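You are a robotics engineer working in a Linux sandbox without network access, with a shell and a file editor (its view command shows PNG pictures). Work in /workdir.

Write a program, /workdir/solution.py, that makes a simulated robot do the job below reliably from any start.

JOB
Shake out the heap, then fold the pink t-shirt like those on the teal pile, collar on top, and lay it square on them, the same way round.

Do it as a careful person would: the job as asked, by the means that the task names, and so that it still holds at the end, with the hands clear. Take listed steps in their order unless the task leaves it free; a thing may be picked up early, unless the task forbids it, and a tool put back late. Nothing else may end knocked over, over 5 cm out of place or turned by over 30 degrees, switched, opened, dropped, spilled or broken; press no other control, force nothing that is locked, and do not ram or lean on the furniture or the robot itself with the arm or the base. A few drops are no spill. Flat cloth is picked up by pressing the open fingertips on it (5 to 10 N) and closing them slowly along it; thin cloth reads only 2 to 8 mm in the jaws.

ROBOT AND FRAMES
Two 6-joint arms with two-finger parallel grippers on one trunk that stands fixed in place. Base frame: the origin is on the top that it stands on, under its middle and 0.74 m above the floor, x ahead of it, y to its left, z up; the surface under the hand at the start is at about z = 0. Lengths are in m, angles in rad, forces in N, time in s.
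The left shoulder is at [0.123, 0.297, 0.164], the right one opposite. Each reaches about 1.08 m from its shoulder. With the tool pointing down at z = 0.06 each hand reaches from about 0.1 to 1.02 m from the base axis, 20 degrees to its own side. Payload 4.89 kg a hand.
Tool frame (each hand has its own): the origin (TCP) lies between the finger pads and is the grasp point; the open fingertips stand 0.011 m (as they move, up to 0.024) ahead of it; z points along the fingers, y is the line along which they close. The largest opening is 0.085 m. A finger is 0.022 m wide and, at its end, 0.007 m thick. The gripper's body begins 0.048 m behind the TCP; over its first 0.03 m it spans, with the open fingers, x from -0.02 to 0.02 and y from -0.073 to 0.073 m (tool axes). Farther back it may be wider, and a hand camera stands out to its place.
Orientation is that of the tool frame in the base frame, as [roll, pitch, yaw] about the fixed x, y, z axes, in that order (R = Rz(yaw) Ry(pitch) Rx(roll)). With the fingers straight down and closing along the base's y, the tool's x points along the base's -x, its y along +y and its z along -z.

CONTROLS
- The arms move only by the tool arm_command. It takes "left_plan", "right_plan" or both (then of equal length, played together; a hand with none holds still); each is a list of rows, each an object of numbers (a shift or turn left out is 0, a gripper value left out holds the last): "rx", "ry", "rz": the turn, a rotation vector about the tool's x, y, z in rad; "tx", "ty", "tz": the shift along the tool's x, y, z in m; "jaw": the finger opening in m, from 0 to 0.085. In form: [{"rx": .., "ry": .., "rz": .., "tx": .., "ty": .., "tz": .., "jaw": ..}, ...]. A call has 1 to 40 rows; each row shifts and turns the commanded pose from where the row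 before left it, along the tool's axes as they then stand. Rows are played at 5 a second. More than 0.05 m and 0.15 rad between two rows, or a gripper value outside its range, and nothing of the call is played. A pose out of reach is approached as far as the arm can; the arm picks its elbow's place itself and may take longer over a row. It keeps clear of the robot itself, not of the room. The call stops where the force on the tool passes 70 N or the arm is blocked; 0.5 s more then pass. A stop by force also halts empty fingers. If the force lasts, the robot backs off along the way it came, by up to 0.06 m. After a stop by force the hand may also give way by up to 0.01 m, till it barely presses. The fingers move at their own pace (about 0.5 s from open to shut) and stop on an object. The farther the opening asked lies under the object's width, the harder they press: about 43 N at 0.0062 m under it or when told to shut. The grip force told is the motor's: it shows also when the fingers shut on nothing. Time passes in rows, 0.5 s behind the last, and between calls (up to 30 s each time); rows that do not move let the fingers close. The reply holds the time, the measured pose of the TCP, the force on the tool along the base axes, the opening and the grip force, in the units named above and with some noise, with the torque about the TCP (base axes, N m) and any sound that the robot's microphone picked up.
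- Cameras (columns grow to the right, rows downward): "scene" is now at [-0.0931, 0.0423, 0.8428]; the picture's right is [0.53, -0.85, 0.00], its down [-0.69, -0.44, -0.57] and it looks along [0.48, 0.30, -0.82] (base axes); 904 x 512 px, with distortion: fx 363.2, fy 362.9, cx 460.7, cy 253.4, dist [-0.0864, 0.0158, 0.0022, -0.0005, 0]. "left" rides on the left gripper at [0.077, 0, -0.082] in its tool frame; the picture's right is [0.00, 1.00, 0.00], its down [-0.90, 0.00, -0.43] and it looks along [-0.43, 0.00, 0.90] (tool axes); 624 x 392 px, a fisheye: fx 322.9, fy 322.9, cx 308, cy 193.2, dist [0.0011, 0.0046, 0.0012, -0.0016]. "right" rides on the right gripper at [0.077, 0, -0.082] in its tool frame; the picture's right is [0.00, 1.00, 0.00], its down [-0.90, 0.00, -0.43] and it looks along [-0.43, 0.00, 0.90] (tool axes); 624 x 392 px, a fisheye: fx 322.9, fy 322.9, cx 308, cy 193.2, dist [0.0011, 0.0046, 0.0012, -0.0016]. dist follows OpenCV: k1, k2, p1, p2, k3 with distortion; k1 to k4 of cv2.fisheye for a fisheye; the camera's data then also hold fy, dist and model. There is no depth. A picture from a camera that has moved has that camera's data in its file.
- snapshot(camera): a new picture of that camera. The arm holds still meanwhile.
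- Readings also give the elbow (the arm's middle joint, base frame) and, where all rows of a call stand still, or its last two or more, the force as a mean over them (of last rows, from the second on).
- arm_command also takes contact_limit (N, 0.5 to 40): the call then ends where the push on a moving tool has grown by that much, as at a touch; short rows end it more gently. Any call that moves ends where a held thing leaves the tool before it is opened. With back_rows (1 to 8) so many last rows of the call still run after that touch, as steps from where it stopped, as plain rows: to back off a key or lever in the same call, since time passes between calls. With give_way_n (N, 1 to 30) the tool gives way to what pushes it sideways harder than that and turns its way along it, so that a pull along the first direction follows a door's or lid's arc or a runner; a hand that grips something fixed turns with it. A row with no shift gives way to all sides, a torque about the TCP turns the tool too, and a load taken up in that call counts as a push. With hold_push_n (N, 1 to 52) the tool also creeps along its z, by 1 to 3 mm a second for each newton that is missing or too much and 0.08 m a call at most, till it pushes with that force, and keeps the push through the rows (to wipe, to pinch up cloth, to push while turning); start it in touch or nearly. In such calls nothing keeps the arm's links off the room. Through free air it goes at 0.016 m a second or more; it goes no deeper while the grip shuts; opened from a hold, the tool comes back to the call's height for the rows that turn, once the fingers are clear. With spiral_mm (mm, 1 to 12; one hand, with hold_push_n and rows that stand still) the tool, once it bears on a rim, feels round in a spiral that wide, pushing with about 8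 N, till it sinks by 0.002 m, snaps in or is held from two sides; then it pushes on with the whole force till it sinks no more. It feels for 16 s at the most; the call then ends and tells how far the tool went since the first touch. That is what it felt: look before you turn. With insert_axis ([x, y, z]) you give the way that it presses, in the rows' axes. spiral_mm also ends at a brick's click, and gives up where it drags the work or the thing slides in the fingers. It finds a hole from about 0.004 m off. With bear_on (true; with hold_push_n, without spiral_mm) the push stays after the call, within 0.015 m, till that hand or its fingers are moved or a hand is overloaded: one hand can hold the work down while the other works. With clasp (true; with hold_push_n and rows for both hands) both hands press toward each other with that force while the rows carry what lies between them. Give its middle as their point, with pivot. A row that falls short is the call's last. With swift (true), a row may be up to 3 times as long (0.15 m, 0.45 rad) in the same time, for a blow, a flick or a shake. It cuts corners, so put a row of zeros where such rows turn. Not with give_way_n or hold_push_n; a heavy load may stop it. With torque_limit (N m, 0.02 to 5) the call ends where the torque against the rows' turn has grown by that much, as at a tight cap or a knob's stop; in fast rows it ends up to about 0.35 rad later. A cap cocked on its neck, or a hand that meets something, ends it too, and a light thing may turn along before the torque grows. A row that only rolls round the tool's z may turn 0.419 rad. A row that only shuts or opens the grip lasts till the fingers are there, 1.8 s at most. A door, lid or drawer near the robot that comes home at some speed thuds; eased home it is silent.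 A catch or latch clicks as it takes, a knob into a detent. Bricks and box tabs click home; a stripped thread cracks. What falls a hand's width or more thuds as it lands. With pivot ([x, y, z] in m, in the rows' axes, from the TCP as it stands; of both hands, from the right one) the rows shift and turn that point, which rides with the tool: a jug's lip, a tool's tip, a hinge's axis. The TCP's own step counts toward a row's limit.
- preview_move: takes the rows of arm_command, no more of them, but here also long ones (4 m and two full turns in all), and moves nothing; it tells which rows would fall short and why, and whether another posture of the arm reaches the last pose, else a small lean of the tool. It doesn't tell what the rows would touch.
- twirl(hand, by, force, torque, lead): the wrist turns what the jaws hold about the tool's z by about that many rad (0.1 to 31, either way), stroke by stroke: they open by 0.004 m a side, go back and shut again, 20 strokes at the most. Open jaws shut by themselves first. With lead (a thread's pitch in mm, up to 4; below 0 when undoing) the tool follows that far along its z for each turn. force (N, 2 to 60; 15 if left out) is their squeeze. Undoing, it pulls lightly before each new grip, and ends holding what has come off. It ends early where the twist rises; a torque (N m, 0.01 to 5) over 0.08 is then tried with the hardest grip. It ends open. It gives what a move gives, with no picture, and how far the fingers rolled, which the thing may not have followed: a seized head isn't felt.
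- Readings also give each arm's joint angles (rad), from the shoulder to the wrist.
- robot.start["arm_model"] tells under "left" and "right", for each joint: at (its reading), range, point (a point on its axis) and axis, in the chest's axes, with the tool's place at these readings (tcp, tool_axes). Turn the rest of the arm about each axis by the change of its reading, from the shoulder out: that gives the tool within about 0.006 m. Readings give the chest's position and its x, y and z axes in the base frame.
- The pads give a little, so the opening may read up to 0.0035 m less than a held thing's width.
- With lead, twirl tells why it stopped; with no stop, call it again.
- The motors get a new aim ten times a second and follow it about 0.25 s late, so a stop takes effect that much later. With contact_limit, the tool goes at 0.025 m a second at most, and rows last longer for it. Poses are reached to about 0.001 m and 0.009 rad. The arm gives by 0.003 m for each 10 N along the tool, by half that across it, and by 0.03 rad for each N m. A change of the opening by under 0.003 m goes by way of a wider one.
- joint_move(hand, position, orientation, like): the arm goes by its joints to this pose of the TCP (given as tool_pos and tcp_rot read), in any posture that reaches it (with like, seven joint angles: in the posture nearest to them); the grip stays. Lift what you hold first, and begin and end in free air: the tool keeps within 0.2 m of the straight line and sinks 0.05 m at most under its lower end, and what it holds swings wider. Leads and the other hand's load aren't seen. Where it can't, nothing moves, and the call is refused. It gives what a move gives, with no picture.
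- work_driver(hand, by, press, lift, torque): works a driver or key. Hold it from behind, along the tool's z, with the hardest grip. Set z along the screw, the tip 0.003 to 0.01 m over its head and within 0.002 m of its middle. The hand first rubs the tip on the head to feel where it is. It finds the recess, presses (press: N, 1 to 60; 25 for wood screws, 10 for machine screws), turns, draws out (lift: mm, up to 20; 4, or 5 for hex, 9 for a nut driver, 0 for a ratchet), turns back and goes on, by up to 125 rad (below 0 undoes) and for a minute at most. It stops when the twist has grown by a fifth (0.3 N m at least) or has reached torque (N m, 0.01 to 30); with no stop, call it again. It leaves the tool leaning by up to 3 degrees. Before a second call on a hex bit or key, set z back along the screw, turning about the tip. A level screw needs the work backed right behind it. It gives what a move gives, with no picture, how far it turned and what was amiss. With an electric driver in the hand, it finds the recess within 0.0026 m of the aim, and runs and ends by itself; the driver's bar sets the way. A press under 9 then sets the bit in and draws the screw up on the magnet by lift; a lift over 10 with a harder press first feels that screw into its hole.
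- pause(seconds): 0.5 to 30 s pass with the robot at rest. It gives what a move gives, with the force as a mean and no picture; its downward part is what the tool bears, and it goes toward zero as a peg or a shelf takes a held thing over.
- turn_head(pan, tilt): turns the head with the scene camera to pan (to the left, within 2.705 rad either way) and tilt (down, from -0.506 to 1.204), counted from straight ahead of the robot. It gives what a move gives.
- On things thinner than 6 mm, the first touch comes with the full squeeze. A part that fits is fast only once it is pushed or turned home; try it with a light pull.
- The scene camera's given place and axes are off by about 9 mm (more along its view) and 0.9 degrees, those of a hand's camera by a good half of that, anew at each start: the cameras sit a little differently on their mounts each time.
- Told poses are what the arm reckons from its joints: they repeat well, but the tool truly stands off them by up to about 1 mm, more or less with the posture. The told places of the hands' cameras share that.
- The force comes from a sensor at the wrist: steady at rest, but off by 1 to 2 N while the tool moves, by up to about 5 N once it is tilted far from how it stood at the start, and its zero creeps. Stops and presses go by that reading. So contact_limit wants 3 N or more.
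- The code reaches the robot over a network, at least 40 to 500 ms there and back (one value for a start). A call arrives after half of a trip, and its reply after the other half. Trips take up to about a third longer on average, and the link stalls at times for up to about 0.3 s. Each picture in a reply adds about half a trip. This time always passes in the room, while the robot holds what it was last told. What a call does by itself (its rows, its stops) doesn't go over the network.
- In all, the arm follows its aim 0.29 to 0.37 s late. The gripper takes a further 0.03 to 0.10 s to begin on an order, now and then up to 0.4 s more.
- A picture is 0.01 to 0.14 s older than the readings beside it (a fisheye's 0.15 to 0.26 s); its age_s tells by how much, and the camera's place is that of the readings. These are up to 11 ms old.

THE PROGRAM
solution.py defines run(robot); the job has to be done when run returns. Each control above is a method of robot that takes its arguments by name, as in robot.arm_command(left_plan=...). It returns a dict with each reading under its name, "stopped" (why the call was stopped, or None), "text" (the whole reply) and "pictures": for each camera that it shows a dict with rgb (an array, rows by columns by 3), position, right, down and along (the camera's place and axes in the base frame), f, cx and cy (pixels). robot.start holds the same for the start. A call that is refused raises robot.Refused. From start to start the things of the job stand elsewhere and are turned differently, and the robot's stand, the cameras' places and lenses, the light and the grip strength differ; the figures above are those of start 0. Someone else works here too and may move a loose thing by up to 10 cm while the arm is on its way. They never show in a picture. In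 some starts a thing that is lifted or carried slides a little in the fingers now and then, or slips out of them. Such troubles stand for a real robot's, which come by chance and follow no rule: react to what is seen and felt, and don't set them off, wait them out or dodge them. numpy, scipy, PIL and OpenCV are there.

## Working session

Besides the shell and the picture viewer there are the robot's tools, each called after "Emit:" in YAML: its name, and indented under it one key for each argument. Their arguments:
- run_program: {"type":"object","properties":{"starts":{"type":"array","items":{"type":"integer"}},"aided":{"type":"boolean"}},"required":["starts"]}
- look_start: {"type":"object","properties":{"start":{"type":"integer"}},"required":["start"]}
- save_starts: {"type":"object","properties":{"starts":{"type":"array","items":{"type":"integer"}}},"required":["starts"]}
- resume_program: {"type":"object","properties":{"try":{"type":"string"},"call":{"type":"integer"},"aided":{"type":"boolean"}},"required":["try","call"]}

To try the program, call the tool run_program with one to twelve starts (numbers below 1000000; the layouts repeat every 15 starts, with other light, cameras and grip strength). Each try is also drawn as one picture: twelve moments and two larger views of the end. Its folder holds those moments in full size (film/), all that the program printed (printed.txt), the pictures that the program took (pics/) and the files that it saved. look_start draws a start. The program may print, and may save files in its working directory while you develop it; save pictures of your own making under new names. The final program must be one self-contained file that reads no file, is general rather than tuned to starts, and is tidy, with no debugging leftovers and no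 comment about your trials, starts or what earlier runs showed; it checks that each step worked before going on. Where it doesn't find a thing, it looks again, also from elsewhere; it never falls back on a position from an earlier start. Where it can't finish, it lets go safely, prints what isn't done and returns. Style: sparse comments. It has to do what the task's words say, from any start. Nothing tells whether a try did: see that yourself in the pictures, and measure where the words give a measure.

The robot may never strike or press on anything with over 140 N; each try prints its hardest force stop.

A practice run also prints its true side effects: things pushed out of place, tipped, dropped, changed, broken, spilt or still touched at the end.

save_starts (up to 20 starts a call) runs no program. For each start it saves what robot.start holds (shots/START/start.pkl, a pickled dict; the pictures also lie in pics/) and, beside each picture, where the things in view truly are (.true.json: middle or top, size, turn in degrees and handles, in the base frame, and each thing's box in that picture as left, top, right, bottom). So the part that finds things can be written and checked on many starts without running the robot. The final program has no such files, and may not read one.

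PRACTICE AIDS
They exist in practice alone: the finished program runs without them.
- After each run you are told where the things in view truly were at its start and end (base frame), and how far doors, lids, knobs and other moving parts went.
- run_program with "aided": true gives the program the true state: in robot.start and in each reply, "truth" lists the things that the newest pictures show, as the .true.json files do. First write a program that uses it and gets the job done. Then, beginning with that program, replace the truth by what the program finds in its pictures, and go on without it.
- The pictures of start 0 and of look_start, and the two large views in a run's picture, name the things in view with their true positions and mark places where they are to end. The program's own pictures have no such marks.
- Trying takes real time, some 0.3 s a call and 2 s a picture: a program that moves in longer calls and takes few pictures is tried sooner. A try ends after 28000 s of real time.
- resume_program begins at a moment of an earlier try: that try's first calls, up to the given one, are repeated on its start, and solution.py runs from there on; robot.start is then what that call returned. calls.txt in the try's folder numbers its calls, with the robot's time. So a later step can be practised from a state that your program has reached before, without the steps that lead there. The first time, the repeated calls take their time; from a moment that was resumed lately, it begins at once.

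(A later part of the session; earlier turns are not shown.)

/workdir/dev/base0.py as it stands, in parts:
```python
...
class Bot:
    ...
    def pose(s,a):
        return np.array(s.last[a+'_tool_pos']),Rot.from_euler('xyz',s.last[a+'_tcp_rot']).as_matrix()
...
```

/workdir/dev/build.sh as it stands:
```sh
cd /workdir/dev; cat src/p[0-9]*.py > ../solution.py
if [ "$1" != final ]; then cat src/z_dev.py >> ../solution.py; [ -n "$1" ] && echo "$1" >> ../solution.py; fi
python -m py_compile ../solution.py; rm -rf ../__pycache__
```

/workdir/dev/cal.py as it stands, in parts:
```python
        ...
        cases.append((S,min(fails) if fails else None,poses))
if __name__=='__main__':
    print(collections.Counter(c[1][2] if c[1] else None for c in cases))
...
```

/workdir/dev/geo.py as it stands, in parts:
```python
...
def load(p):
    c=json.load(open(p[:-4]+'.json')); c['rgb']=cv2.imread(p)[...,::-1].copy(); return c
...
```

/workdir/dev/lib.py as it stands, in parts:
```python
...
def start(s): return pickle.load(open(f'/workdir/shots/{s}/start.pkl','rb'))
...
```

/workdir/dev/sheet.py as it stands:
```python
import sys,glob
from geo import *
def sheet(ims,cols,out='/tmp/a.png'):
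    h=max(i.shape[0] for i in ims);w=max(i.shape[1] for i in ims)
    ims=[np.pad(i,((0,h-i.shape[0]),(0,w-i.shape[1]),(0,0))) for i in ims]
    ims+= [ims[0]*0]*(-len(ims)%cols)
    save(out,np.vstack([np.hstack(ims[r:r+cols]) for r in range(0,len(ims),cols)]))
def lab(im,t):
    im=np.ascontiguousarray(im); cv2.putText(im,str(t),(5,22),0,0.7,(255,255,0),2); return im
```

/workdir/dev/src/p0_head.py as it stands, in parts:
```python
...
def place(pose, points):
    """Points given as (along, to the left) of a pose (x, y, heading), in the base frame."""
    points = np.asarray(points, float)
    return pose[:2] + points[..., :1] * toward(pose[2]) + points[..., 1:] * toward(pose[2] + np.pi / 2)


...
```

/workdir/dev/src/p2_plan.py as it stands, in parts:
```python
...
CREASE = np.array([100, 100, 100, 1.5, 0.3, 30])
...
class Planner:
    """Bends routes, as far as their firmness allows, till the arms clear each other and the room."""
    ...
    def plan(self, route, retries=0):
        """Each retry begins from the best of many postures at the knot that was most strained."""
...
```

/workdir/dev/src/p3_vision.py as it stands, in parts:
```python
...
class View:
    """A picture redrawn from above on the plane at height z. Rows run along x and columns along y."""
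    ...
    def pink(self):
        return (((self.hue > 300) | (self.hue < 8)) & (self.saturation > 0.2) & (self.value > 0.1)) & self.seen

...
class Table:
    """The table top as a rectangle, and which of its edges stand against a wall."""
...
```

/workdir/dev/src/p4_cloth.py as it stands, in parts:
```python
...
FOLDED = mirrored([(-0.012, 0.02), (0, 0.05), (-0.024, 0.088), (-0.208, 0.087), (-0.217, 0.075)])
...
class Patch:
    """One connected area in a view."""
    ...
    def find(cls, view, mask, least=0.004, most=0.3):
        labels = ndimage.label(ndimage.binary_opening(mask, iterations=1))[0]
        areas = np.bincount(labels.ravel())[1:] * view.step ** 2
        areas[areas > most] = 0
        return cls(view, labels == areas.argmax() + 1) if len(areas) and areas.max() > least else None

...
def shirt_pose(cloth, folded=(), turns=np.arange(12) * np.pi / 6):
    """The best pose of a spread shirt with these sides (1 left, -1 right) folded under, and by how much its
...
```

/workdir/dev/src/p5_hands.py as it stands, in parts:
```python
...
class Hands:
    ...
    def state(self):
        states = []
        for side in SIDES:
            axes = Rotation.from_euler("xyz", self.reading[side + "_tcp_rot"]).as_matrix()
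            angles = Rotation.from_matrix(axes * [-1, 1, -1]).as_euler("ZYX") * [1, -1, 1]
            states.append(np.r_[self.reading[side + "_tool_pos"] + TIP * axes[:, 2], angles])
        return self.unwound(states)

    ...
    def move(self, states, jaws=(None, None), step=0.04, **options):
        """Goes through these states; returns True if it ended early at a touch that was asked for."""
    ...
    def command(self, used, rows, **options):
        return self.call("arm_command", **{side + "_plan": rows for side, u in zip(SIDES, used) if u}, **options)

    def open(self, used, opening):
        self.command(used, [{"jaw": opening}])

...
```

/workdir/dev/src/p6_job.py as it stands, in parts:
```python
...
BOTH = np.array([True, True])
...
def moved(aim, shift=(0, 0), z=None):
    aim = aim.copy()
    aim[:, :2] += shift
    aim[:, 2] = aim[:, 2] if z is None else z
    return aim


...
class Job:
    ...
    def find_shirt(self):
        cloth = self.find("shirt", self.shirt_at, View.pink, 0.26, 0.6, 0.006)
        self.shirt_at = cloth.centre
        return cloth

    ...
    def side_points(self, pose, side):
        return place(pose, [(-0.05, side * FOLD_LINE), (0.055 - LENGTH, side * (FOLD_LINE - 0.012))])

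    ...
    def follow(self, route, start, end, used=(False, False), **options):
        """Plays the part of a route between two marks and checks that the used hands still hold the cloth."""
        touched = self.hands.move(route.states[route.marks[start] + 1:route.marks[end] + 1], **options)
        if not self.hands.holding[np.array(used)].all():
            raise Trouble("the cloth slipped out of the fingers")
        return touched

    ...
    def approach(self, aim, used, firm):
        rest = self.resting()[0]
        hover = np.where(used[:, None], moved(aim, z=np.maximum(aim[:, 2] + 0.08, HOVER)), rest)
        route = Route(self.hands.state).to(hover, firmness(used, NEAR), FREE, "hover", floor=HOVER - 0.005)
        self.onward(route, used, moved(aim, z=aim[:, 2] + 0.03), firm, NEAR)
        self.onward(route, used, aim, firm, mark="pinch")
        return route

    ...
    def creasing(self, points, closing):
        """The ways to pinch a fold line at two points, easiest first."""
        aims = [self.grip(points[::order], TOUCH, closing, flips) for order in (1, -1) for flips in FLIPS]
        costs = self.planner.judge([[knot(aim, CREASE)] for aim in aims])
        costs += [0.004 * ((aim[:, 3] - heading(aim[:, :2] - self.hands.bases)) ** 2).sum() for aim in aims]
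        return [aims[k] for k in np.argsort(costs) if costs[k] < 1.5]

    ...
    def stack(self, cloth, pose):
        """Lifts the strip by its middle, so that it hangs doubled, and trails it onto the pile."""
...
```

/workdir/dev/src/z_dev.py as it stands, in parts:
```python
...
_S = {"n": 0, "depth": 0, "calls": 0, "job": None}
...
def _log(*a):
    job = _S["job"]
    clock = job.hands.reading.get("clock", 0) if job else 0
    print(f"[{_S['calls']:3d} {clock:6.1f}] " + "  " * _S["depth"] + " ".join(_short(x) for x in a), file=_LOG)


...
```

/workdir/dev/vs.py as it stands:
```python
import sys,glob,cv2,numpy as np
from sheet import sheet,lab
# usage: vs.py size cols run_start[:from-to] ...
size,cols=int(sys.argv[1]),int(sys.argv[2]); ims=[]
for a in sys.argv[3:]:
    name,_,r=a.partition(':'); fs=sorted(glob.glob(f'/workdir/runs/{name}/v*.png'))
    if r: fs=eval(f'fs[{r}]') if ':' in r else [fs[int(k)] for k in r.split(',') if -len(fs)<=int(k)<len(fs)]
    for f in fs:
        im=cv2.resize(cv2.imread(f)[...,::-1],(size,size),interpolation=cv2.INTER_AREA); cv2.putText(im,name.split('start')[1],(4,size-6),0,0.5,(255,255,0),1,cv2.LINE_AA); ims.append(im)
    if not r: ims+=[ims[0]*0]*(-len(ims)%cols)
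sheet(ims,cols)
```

Emit:
run_program:
  starts: [0,1,5,7,8,11,12,14]

```text
start 0: the program ran to its end; ended at 160 s after 96 calls; force stops 0; side effects: none; picture: runs/016_start0/film.png
truly, at the start (base frame, m): pink t-shirt middle [0.362, 0.413, 0.032], its own corners (two of the hem, then the upper outer ends) [[0.281, 0.382, 0.002], [0.353, 0.416, 0.002], [0.429, 0.326, 0.001], [0.291, 0.474, 0.001]], the middle of its top edge [0.455, 0.404, 0.002], 20% lying open; stick pin leaflet middle [0.574, 0.815, 0.353], turned -90.0 degrees
truly, at the end (base frame, m): pink t-shirt middle [0.13, -0.17, 0.059], its own corners (two of the hem, then the upper outer ends) [[0.218, -0.129, 0.043], [0.161, -0.217, 0.046], [0.192, -0.185, 0.069], [0.191, -0.194, 0.047]], the middle of its top edge [0.239, -0.182, 0.043], 28% lying open; folded teal t-shirt middle [0.129, -0.175, 0.031], turned -100.0 degrees; folded teal t-shirt middle [0.139, -0.178, 0.01], turned -102.0 degrees
The shirt lies folded on the pile.

start 1: the program ran to its end; ended at 167 s after 110 calls; force stops 0; side effects: none; picture: runs/016_start1/film.png
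truly, at the start (base frame, m): pink t-shirt middle [0.323, 0.31, 0.032], its own corners (two of the hem, then the upper outer ends) [[0.238, 0.319, 0.002], [0.317, 0.316, 0.001], [0.342, 0.201, 0.001], [0.29, 0.397, 0.001]], the middle of its top edge [0.402, 0.258, 0.002], 21% lying open; stick pin leaflet middle [0.574, 0.815, 0.353], turned -90.0 degrees; charm display leaflet middle [0.574, 0.815, 0.053], turned -90.0 degrees
truly, at the end (base frame, m): pink t-shirt middle [0.118, -0.214, 0.059], its own corners (two of the hem, then the upper outer ends) [[0.219, -0.146, 0.029], [0.168, -0.312, 0.044], [0.168, -0.221, 0.063], [0.197, -0.153, 0.054]], the middle of its top edge [0.205, -0.283, 0.033], 29% lying open; folded teal t-shirt middle [0.104, -0.208, 0.031], turned -110.0 degrees; folded teal t-shirt middle [0.113, -0.205, 0.01], turned -112.0 degrees
Trying again: the shirt was moved
The shirt lies folded on the pile.

start 5: the program ran to its end; ended at 285 s after 158 calls; force stops 0; side effects: none; picture: runs/016_start5/film.png
truly, at the start (base frame, m): pink t-shirt middle [0.279, 0.415, 0.032], its own corners (two of the hem, then the upper outer ends) [[0.193, 0.41, 0.002], [0.271, 0.42, 0.001], [0.316, 0.311, 0.001], [0.23, 0.495, 0.001]], the middle of its top edge [0.365, 0.378, 0.002], 21% lying open; stick pin leaflet middle [0.474, 0.815, 0.353], turned -90.0 degrees
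truly, at the end (base frame, m): pink t-shirt middle [0.433, -0.018, 0.008], its own corners (two of the hem, then the upper outer ends) [[0.249, 0.136, 0.002], [0.249, -0.164, 0.009], [0.519, -0.248, 0.006], [0.504, 0.219, 0.011]], the middle of its top edge [0.427, -0.022, 0.006], 66% lying open
Not done: the shirt doesn't lie neatly folded on the pile

start 7: the program ran to its end; ended at 272 s after 176 calls; force stops 0; side effects: none; picture: runs/016_start7/film.png
truly, at the start (base frame, m): pink t-shirt middle [0.505, -0.511, 0.032], its own corners (two of the hem, then the upper outer ends) [[0.572, -0.456, 0.002], [0.514, -0.51, 0.002], [0.415, -0.447, 0.001], [0.59, -0.548, 0.001]], the middle of its top edge [0.413, -0.529, 0.002], 21% lying open; folded teal t-shirt middle [0.337, -0.007, 0.031], turned 131.0 degrees; folded teal t-shirt middle [0.329, -0.013, 0.01], turned 128.0 degrees
truly, at the end (base frame, m): pink t-shirt middle [0.585, -0.433, 0.009], its own corners (two of the hem, then the upper outer ends) [[0.514, -0.247, 0.002], [0.807, -0.283, 0.007], [0.612, -0.315, 0.005], [0.453, -0.568, 0.003]], the middle of its top edge [0.464, -0.521, 0.025], 51% lying open
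Trying again: a move ended early: stopped in row 26 (right hand): the arm was blocked (forearm on something outside); the commanded pose is now the measured one
Not done: the shirt doesn't lie neatly folded on the pile

start 8: the program ran to its end; ended at 194 s after 100 calls; force stops 0; side effects: none; picture: runs/016_start8/film.png
truly, at the start (base frame, m): pink t-shirt middle [0.309, 0.282, 0.032], its own corners (two of the hem, then the upper outer ends) [[0.223, 0.278, 0.002], [0.302, 0.287, 0.001], [0.344, 0.178, 0.001], [0.262, 0.363, 0.001]], the middle of its top edge [0.394, 0.243, 0.002], 21% lying open; stick pin leaflet middle [0.524, 0.765, 0.353], turned -90.0 degrees; charm display leaflet middle [0.524, 0.765, 0.053], turned -90.0 degrees
truly, at the end (base frame, m): pink t-shirt middle [0.015, -0.192, 0.057], its own corners (two of the hem, then the upper outer ends) [[0.093, -0.15, 0.049], [0.092, -0.242, 0.053], [0.086, -0.213, 0.053], [0.057, -0.201, 0.057]], the middle of its top edge [0.129, -0.176, 0.043], 29% lying open; folded teal t-shirt middle [0.022, -0.189, 0.031], turned -89.0 degrees; folded teal t-shirt middle [0.032, -0.185, 0.01], turned -91.0 degrees
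The shirt lies folded on the pile.

start 11: the program ran to its end; ended at 138 s after 83 calls; force stops 1, the hardest at 70 N; side effects: haul tee is still touched; picture: runs/016_start11/film.png
truly, at the start (base frame, m): pink t-shirt middle [0.587, -0.486, 0.032], its own corners (two of the hem, then the upper outer ends) [[0.661, -0.441, 0.002], [0.596, -0.486, 0.002], [0.506, -0.41, 0.001], [0.667, -0.534, 0.001]], the middle of its top edge [0.493, -0.492, 0.002], 21% lying open; folded teal t-shirt middle [0.263, 0.037, 0.031], turned 105.0 degrees; folded teal t-shirt middle [0.259, 0.029, 0.01], turned 102.0 degrees; stick pin leaflet middle [0.666, -0.982, 0.353], turned 135.0 degrees
truly, at the end (base frame, m): pink t-shirt middle [0.443, -0.236, 0.013], its own corners (two of the hem, then the upper outer ends) [[0.577, -0.08, 0.002], [0.567, -0.092, 0.007], [0.39, -0.296, 0.02], [0.371, -0.263, 0.001]], the middle of its top edge [0.315, -0.326, 0.002], 38% lying open; folded teal t-shirt middle [0.263, 0.037, 0.031], turned 105.0 degrees; folded teal t-shirt middle [0.259, 0.029, 0.01], turned 102.0 degrees
Trying again: a move ended early: stopped in row 17 (right hand): the arm was blocked; the commanded pose is now the measured one
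Not done: a move ended early: stopped in row 6 (right hand): the force on the tool passed its limit at 70 N (the readings are from after the stop); the commanded pose is now the measured one

start 12: the program ran to its end; ended at 164 s after 103 calls; force stops 0; side effects: none; picture: runs/016_start12/film.png
truly, at the start (base frame, m): pink t-shirt middle [0.459, -0.504, 0.032], its own corners (two of the hem, then the upper outer ends) [[0.526, -0.45, 0.002], [0.468, -0.504, 0.002], [0.369, -0.441, 0.001], [0.544, -0.541, 0.001]], the middle of its top edge [0.367, -0.523, 0.002], 20% lying open; folded teal t-shirt middle [0.274, 0.032, 0.031], turned 148.0 degrees; folded teal t-shirt middle [0.275, 0.016, 0.01], turned 145.0 degrees
truly, at the end (base frame, m): pink t-shirt middle [0.299, 0.023, 0.052], its own corners (two of the hem, then the upper outer ends) [[0.285, -0.115, 0.045], [0.175, -0.033, 0.058], [0.276, -0.012, 0.053], [0.27, -0.051, 0.053]], the middle of its top edge [0.253, -0.059, 0.055], 30% lying open; folded teal t-shirt middle [0.274, 0.032, 0.031], turned 148.0 degrees; folded teal t-shirt middle [0.275, 0.016, 0.01], turned 145.0 degrees
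The shirt lies folded on the pile.

start 14: the program ran to its end; ended at 202 s after 145 calls; force stops 0; side effects: none; picture: runs/016_start14/film.png
truly, at the start (base frame, m): pink t-shirt middle [0.519, -0.528, 0.032], its own corners (two of the hem, then the upper outer ends) [[0.583, -0.471, 0.002], [0.527, -0.527, 0.002], [0.426, -0.468, 0.001], [0.606, -0.562, 0.001]], the middle of its top edge [0.427, -0.551, 0.002], 21% lying open; stick pin leaflet middle [0.666, -0.982, 0.353], turned 135.0 degrees; folded teal t-shirt middle [0.267, 0.057, 0.031], turned 121.0 degrees; folded teal t-shirt middle [0.259, 0.051, 0.01], turned 119.0 degrees
truly, at the end (base frame, m): pink t-shirt middle [0.405, -0.322, 0.009], its own corners (two of the hem, then the upper outer ends) [[0.631, -0.318, 0.002], [0.607, -0.323, 0.01], [0.283, -0.352, 0.006], [0.296, -0.262, 0.001]], the middle of its top edge [0.213, -0.322, 0.002], 47% lying open; folded teal t-shirt middle [0.267, 0.057, 0.031], turned 121.0 degrees; folded teal t-shirt middle [0.259, 0.051, 0.01], turned 119.0 degrees
Trying again: the shirt was moved
Trying again: the shirt was moved
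Trying again: the shirt was moved
Trying again: the shirt was moved
Not done: the shirt doesn't lie neatly folded on the pile
```

```bash
cd /workdir/dev; python vs.py 250 8 016_start0:1:9 016_start1 016_start5 016_start8
```

```text
(no output)
```

View /tmp/a.png

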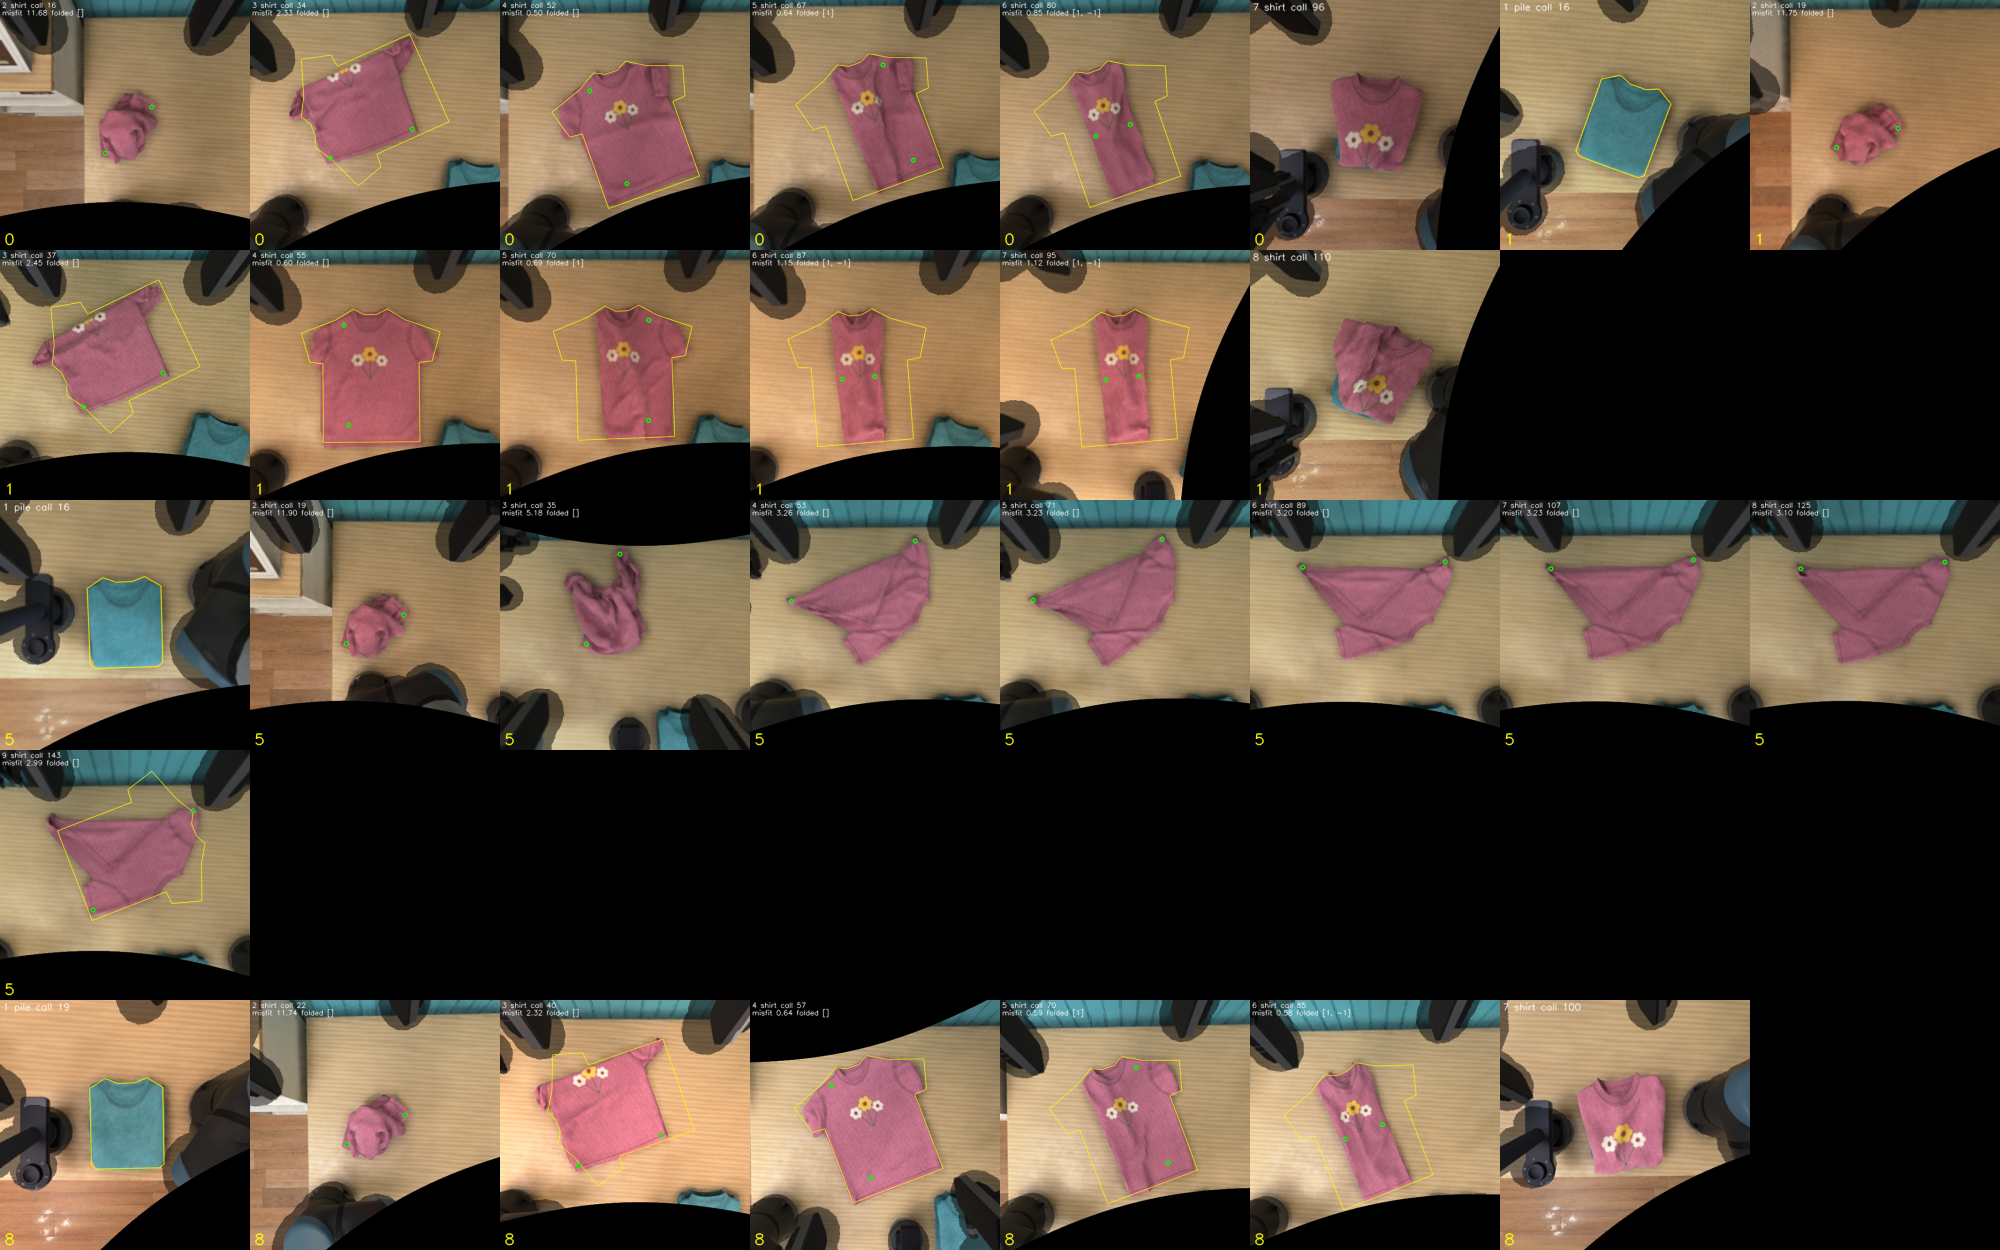

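```bash
cd /workdir/dev; cat > zoom.py <<'EOF'
from why import *
from sheet import sheet,lab
import re
def looks(run):
    """pictures by number -> pkl"""
    out={}
    for l in open(f'/workdir/runs/{run}/log.txt'):
        m=re.match(r'\[\s*(\d+) .*picture (\d+) Patch\(area \S+ at \[(\S+), (\S+)\]',l)
        if m:
            fs=[f for f in sorted(glob.glob(f'/workdir/runs/{run}/look*.pkl')) if int(f[-7:-4])<=int(m[1])]
            out[int(m[2])]=(fs[-1],np.array([float(m[3]),float(m[4])]))
    return out
def view_of(run,n,half=0.4,step=0.0015,z=None):
    L=looks(run); n=n if n>0 else max(L)+1+n; f,c=L[n]; cam,balls,a,k=pickle.load(open(f,'rb'))
    return View(cam,balls,c,half,step,z=a[3] if z is None else z)
def show(v): return np.ascontiguousarray(np.clip(v.rgb,0,255).astype(np.uint8)[::-1,::-1])
def px(view,p):
    n=view.xy.shape[0]; c=(np.asarray(p)-view.origin)/view.step
    return np.int32(np.round(np.stack([n-1-c[...,1],n-1-c[...,0]],-1)))
if __name__=='__main__':
    size,cols=int(sys.argv[1]),int(sys.argv[2]); ims=[]
    for a in sys.argv[3:]:
        run,ns=a.split(':')
        for n in ns.split(','):
            v=view_of(run,int(n)); P=Patch.find(v,v.pink())
            half=0.16 if P is None or P.area<0.052 else 0.26
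            v=view_of(run,int(n),half,2*half/size); im=show(v)
            if half<0.2:
                pl=[l for l in open(f'/workdir/runs/{run}/log.txt') if '< pile_pose' in l]
                if pl:
                    p=np.array(eval(re.search(r'\((\[.*?\])',pl[-1])[1])); cv2.polylines(im,[px(v,place(p,FOLDED))],True,(255,255,0),1,cv2.LINE_AA)
            ims.append(lab(im,run.split('start')[1]+':'+n))
    sheet(ims,cols)
EOF
python zoom.py 400 4 016_start0:4,5,6,7 016_start1:4,5,6,8 016_start8:4,5,6,7 016_start12:-4,-3,-2,-1; for r in 014_start5 016_start0 016_start1 016_start8; do echo $r; sed -n '/> fold_side/,$p' ../runs/$r/log.txt | grep -E "hold_push|> fold|> stack" | cut -c1-200| sed 's/Patch([^)]*)//; s/stop None//; s/cmd 8//'; done
```

```text
014_start5
[ 72  116.7]   > fold_side  [0.574, -0.097, 6.267] 1
[ 79  125.7]        {hold_push_n: 7}  gap [4.1, 5.5] F [0.0, 1.0, 5.0] [-0.0, 2.0, 7.0] at [[0.21, -0.02, 0.01, -0.02, 0.0, -0.0], [0.52, -0.01, 0.01, -0.01, -0.0, 0.01]]
[ 85  137.0]   > fold_side  [0.573, -0.089, -0.002] -1
[ 92  146.2]        {hold_push_n: 7}  gap [4.1, 5.5] F [0.0, 0.0, 6.0] [0.0, 0.0, 9.0] at [[0.2, -0.16, 0.01, -0.01, 0.0, -0.0], [0.52, -0.17, 0.01, -0.01, -0.0, -0.0]]
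[ 98  157.6]   > stack  [0.571, -0.096, -0.004]
[105  172.6]   > stack  [0.573, -0.094, -0.005]
016_start0
[ 52   89.1]   > fold_side  [0.541, 0.217, 0.342] 1
[ 61   98.8]        {hold_push_n: 7}  gap [2.9, 4.9] F [-0.0, -0.0, 5.0] [1.0, 1.0, 7.0] at [[0.47, 0.28, 0.01, 0.34, 0.0, 0.0], [0.17, 0.16, 0.01, 0.34, -0.0, 0.0]]
[ 67  111.0]   > fold_side  [0.546, 0.224, 0.347] -1
[ 74  119.3]        {hold_push_n: 7}  gap [3.2, 2.0] F [-1.0, 1.0, 6.0] [-0.0, 0.0, 8.0] at [[0.53, 0.13, 0.01, 0.35, -0.0, -0.01], [0.22, 0.03, 0.01, 0.35, 0.01, 0.0]]
[ 80  131.3]   > stack  [0.542, 0.221, 0.334]
[ 89  141.2]        {hold_push_n: 7}  gap [4.3, 4.1] F [-0.0, -0.0, 6.0] [-0.0, 1.0, 7.0] at [[0.32, 0.21, 0.01, -1.24, -0.0, 0.0], [0.36, 0.1, 0.01, 1.9, 0.0, -0.01]]
016_start1
[ 55   86.0]   > fold_side  [0.583, 0.086, 0.011] 1
[ 64   93.9]        {hold_push_n: 7}  gap [4.3, 2.0] F [-1.0, -0.0, 8.0] [0.0, 0.0, 5.0] at [[0.53, 0.17, 0.01, 0.01, 0.0, -0.0], [0.21, 0.15, 0.01, 0.0, 0.0, 0.01]]
[ 70  105.5]   > fold_side  [0.58, 0.091, 0.035] -1
[ 81  113.7]        {hold_push_n: 7}  gap [2.0, 4.3] F [-2.0, 1.0, 7.0] [-1.0, -1.0, 6.0] at [[0.53, 0.0, 0.01, 0.03, -0.0, -0.0], [0.21, 0.01, 0.01, 0.04, 0.0, -0.0]]
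[ 87  125.5]   > stack  [0.571, 0.104, 0.082]
[ 95  135.9]   > stack  [0.565, 0.109, 0.088]
[103  149.0]        {hold_push_n: 7}  gap [2.0, 6.3] F [0.0, -1.0, 6.0] [-1.0, -2.0, 8.0] at [[0.35, 0.15, 0.01, -1.48, 0.03, 0.0], [0.35, 0.04, 0.01, 1.65, 0.03, 0.01]]
016_start8
[ 57  101.3]   > fold_side  [0.558, 0.179, 0.364] 1
[ 64  114.3]        {hold_push_n: 7}  gap [5.2, 4.9] F [1.0, 1.0, 6.0] [-0.0, -1.0, 7.0] at [[0.48, 0.24, 0.01, 0.37, -0.0, -0.01], [0.19, 0.12, 0.01, 0.37, 0.0, 0.0]]
[ 70  126.8]   > fold_side  [0.549, 0.163, 0.36] -1
[ 79  137.7]        {hold_push_n: 7}  gap [2.0, 4.9] F [1.0, -0.0, 7.0] [2.0, -1.0, 8.0] at [[0.53, 0.07, 0.01, 0.36, 0.0, -0.01], [0.23, -0.04, 0.01, 0.35, 0.01, -0.01]]
[ 85  150.3]   > stack  [0.539, 0.163, 0.374]
[ 93  172.1]        {hold_push_n: 7}  gap [6.8, 5.9] F [-2.0, -1.0, 8.0] [1.0, -0.0, 7.0] at [[0.31, 0.14, 0.01, 1.94, -0.21, -0.0], [0.36, 0.03, 0.01, 1.95, 0.17, -0.0]]
```

View /tmp/a.png

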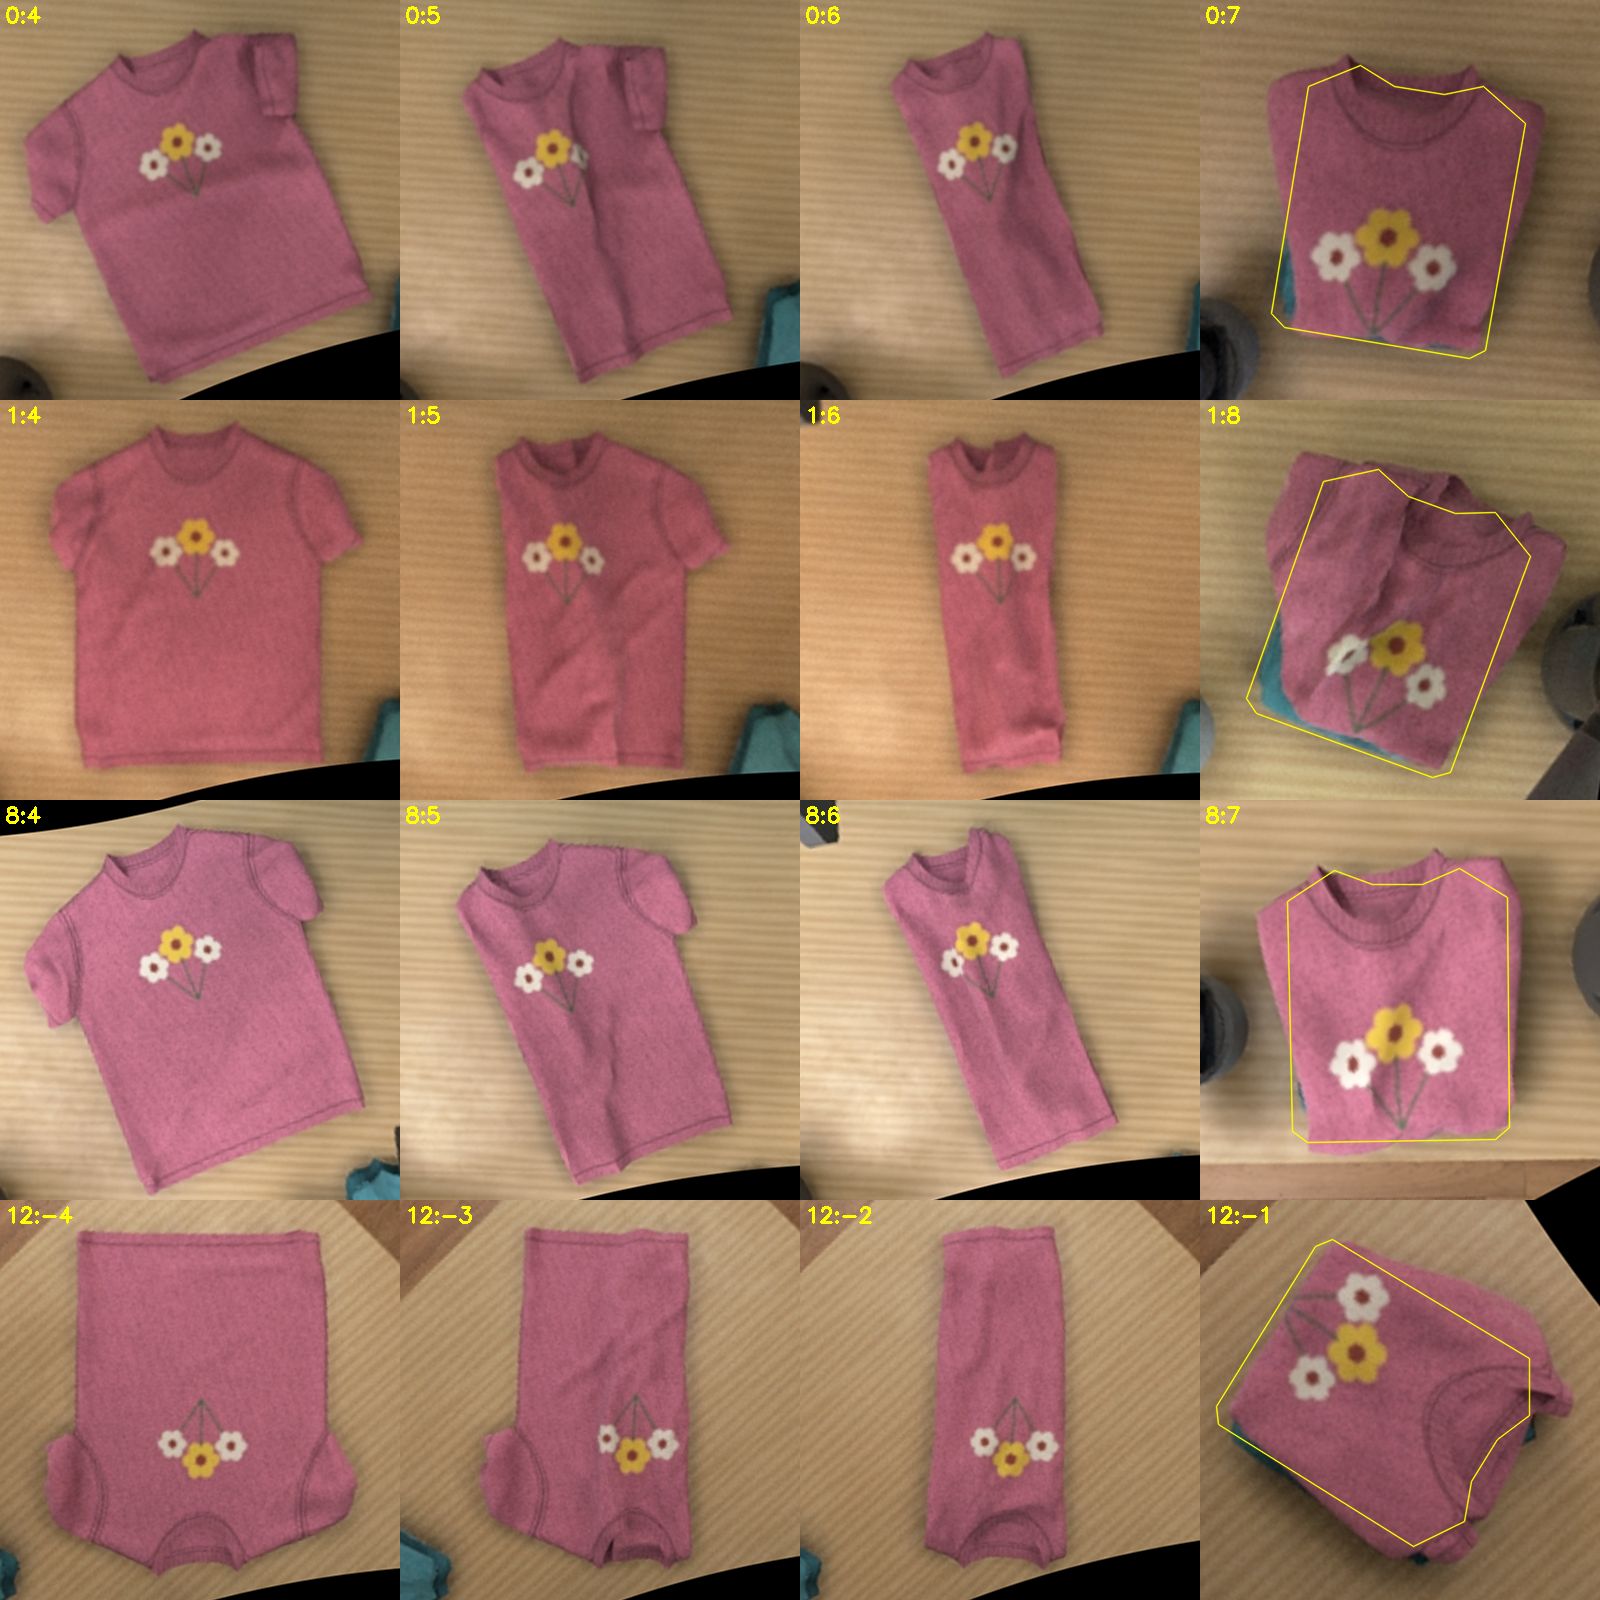

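```bash
cd /workdir/dev; cat >> src/z_dev.py <<'EOF'


def _restore(robot, table):
    """table: list of (run, call); picks the one whose clock matches this resume."""
    import re, glob
    def clock(run, call):
        return float(open(f"/workdir/runs/{run}/calls.txt").read().splitlines()[call - 1].split()[1])
    k = int(np.argmin([abs(clock(*e[:2]) - robot.start["clock"]) for e in table]))
    run, call = table[k][:2]
    first = _pk.load(open(f"/workdir/shots/{int(run.split('start')[1]) % 15}/start.pkl", "rb"))
    for key in ("arm_model", "chest position"):
        if key not in robot.start:
            robot.start[key] = first[key]
    job = Job(robot)
    path = [f for f in sorted(glob.glob(f"/workdir/runs/{run}/job*.pkl")) if int(f[-7:-4]) <= call][-1]
    d = _pk.load(open(path, "rb"))
    job.table = Table.__new__(Table)
    job.table.__dict__ = d.pop("table")
    job.__dict__.update(d)
    job.planner = Planner(job.hands.arms, job.table)
    _S["calls"] = call
    _log("restored", run, call, path)
    return job, k
EOF
cat > x1.py <<'EOF'
def run(robot):
    job, k = _restore(robot, [("016_start1", 54), ("016_start8", 56), ("016_start0", 51)])
    h = job.hands
    cloth = job.find_shirt(); pose, _ = shirt_pose(cloth)
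    aim = job.creasing(job.side_points(pose, 1), pose[2] + np.pi / 2)[0]
    route = job.planner.plan(job.approach(aim, BOTH, CREASE))
    job.follow(route, "start", "hover", jaws=(0.045, 0.045))
    rng = np.random.default_rng(k)
    V = [(0.045, 7, 4), (0.045, 12, 4), (0.06, 7, 4), (0.06, 12, 4), (0.045, 4, 4), (0.03, 10, 4), (0.045, 7, 10), (0.045, 10, 1)]
    for rep in range(2):
        for opening, force, n in V:
            a = moved(aim, place(np.array([0, 0, pose[2]]), [rng.uniform(-0.04, 0.02), rng.uniform(-0.17, 0)]))
            h.move([moved(a, z=0.035), a], jaws=(opening, opening))
            rows = [{"jaw": opening}] * 2 + [{"jaw": opening * max(1 - (j + 1) / n, 0), "rz": 0.012 * (-1) ** j} for j in range(n + 2)]
            h.command(BOTH, rows, hold_push_n=force)
            g1, z = h.openings * 1000, h.state[:, 2]
            h.move([moved(h.state, z=0.035)])
            g2 = h.openings * 1000
            h.move([moved(h.state, z=0.01)])
            h.command(BOTH, [{"jaw": opening}] * 2, hold_push_n=2)
            h.move([moved(h.state, z=0.035)])
            _log("RESULT", opening, force, n, g1, g2, z * 1000)
    job.find_shirt()
EOF
sh build.sh "$(cat x1.py)"; sed -n 53,56p ../runs/016_start1/calls.txt;  sed -n 55,57p ../runs/016_start8/calls.txt;  sed -n 50,52p ../runs/016_start0/calls.txt
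```

```text
53 82.9 s preview_move
54 86.0 s arm_command
55 86.1 s snapshot
56 86.5 s preview_move
55 98.4 s preview_move
56 101.3 s arm_command
57 101.5 s snapshot
50 85.9 s preview_move
51 89.1 s arm_command
52 89.2 s snapshot
```

Emit:
resume_program:
  try: "016_start1"
  call: 54

```text
start 1: the program ran to its end; ended at 232 s after 103 calls; force stops 0; side effects: none; picture: runs/017_start1/film.png
truly, at the start (base frame, m): pink t-shirt middle [0.323, 0.31, 0.032], its own corners (two of the hem, then the upper outer ends) [[0.238, 0.319, 0.002], [0.317, 0.316, 0.001], [0.342, 0.201, 0.001], [0.29, 0.397, 0.001]], the middle of its top edge [0.402, 0.258, 0.002], 21% lying open; stick pin leaflet middle [0.574, 0.815, 0.353], turned -90.0 degrees; charm display leaflet middle [0.574, 0.815, 0.053], turned -90.0 degrees
truly, at the end (base frame, m): pink t-shirt middle [0.379, 0.06, 0.009], its own corners (two of the hem, then the upper outer ends) [[0.159, 0.159, 0.011], [0.164, -0.036, 0.002], [0.471, -0.07, 0.001], [0.501, 0.216, 0.003]], the middle of its top edge [0.562, 0.066, 0.012], 62% lying open; folded teal t-shirt middle [0.104, -0.208, 0.031], turned -110.0 degrees; folded teal t-shirt middle [0.113, -0.205, 0.01], turned -112.0 degrees
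```

Emit:
resume_program:
  try: "016_start8"
  call: 56

```text
start 8: the program ran to its end; ended at 268 s after 103 calls; force stops 0; side effects: none; picture: runs/018_start8/film.png
truly, at the start (base frame, m): pink t-shirt middle [0.309, 0.282, 0.032], its own corners (two of the hem, then the upper outer ends) [[0.223, 0.278, 0.002], [0.302, 0.287, 0.001], [0.344, 0.178, 0.001], [0.262, 0.363, 0.001]], the middle of its top edge [0.394, 0.243, 0.002], 21% lying open; stick pin leaflet middle [0.524, 0.765, 0.353], turned -90.0 degrees; charm display leaflet middle [0.524, 0.765, 0.053], turned -90.0 degrees
truly, at the end (base frame, m): pink t-shirt middle [0.358, 0.105, 0.009], its own corners (two of the hem, then the upper outer ends) [[0.11, 0.123, 0.002], [0.188, -0.046, 0.006], [0.519, 0.001, 0.007], [0.417, 0.294, 0.006]], the middle of its top edge [0.538, 0.162, 0.003], 66% lying open; folded teal t-shirt middle [0.022, -0.189, 0.031], turned -89.0 degrees; folded teal t-shirt middle [0.032, -0.185, 0.01], turned -91.0 degrees
```

```bash
cd /workdir/runs; ls -d 01[7-9]*; ls -l --time-style=full-iso 01[7-9]*/solution.py 01[7-9]*/log.txt; grep -h RESULT 01[7-9]*/log.txt | cut -c13- | sort
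```

```text
017_start1
018_start8
-rw-r--r-- 1 agent agent 18206 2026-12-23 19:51:10.708403087 +0000 017_start1/log.txt
-rw-r--r-- 1 agent agent 70170 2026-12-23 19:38:11.604021058 +0000 017_start1/solution.py
-rw-r--r-- 1 agent agent 18143 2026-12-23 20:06:29.532436669 +0000 018_start8/log.txt
-rw-r--r-- 1 agent agent 70170 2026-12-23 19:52:17.539274576 +0000 018_start8/solution.py
 RESULT 0.0300 10 4 [2.3, 0.0] [2.3, 0.0] [6.3, 3.8]
 RESULT 0.0300 10 4 [3.6, 3.6] [3.6, 3.6] [6.2, 6.101]
 RESULT 0.0300 10 4 [4.9, 2.3] [3.2, 2.3] [6.2, 10.5]
 RESULT 0.0300 10 4 [6.5, 4.9] [5.9, 4.9] [8.3, 7.5]
 RESULT 0.0450 10 1 [4.0, 4.9] [3.6, 4.9] [6.4, 6.8]
 RESULT 0.0450 10 1 [4.9, 4.0] [4.0, 4.0] [9.2, 6.7]
 RESULT 0.0450 10 1 [5.0, 6.3] [5.0, 6.3] [7.5, 6.4]
 RESULT 0.0450 10 1 [5.6, 5.3] [4.0, 5.3] [6.1, 8.9]
 RESULT 0.0450 12 4 [3.6, 7.3] [3.6, 5.3] [6.3, 6.8]
 RESULT 0.0450 12 4 [4.3, 4.3] [4.3, 3.6] [6.7, 6.801]
 RESULT 0.0450 12 4 [4.9, 8.8] [4.0, 6.8] [9.2, 8.902]
 RESULT 0.0450 12 4 [5.3, 4.0] [3.3, 4.0] [6.4, 6.1]
 RESULT 0.0450 4 4 [0.0, 5.3] [0.0, 5.3] [7.5, 8.501]
 RESULT 0.0450 4 4 [4.3, 5.9] [4.3, 5.9] [9.9, 7.7]
 RESULT 0.0450 4 4 [4.9, 2.0] [4.0, 2.0] [6.9, 7.3]
 RESULT 0.0450 4 4 [5.2, 2.0] [4.9, 2.0] [7.8, 7.4]
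 RESULT 0.0450 7 10 [4.0, 3.6] [4.0, 3.6] [6.3, 6.8]
 RESULT 0.0450 7 10 [4.9, 5.9] [4.9, 5.2] [6.201, 7.0]
 RESULT 0.0450 7 10 [5.3, 5.0] [5.0, 5.0] [6.5, 6.2]
 RESULT 0.0450 7 10 [5.6, 5.0] [3.3, 5.0] [6.4, 6.0]
 RESULT 0.0450 7 4 [2.0, 4.0] [2.0, 4.0] [6.5, 6.701]
 RESULT 0.0450 7 4 [4.3, 5.2] [4.3, 4.3] [6.4, 6.9]
 RESULT 0.0450 7 4 [5.0, 3.6] [4.3, 3.6] [7.0, 6.1]
 RESULT 0.0450 7 4 [6.8, 4.3] [6.8, 4.3] [6.7, 6.7]
 RESULT 0.0600 12 4 [3.2, 4.0] [3.2, 3.6] [6.001, 6.7]
 RESULT 0.0600 12 4 [3.3, 5.3] [3.3, 4.0] [6.1, 7.803]
 RESULT 0.0600 12 4 [4.0, 6.3] [3.6, 3.6] [7.2, 6.2]
 RESULT 0.0600 12 4 [4.3, 6.8] [4.3, 5.2] [6.0, 6.8]
 RESULT 0.0600 7 4 [0.0, 4.3] [0.0, 4.3] [6.1, 6.3]
 RESULT 0.0600 7 4 [4.0, 3.2] [4.0, 2.9] [6.7, 6.6]
 RESULT 0.0600 7 4 [6.3, 5.0] [6.3, 5.0] [7.301, 7.5]
 RESULT 0.0600 7 4 [6.8, 8.5] [6.8, 7.9] [6.7, 7.8]
```

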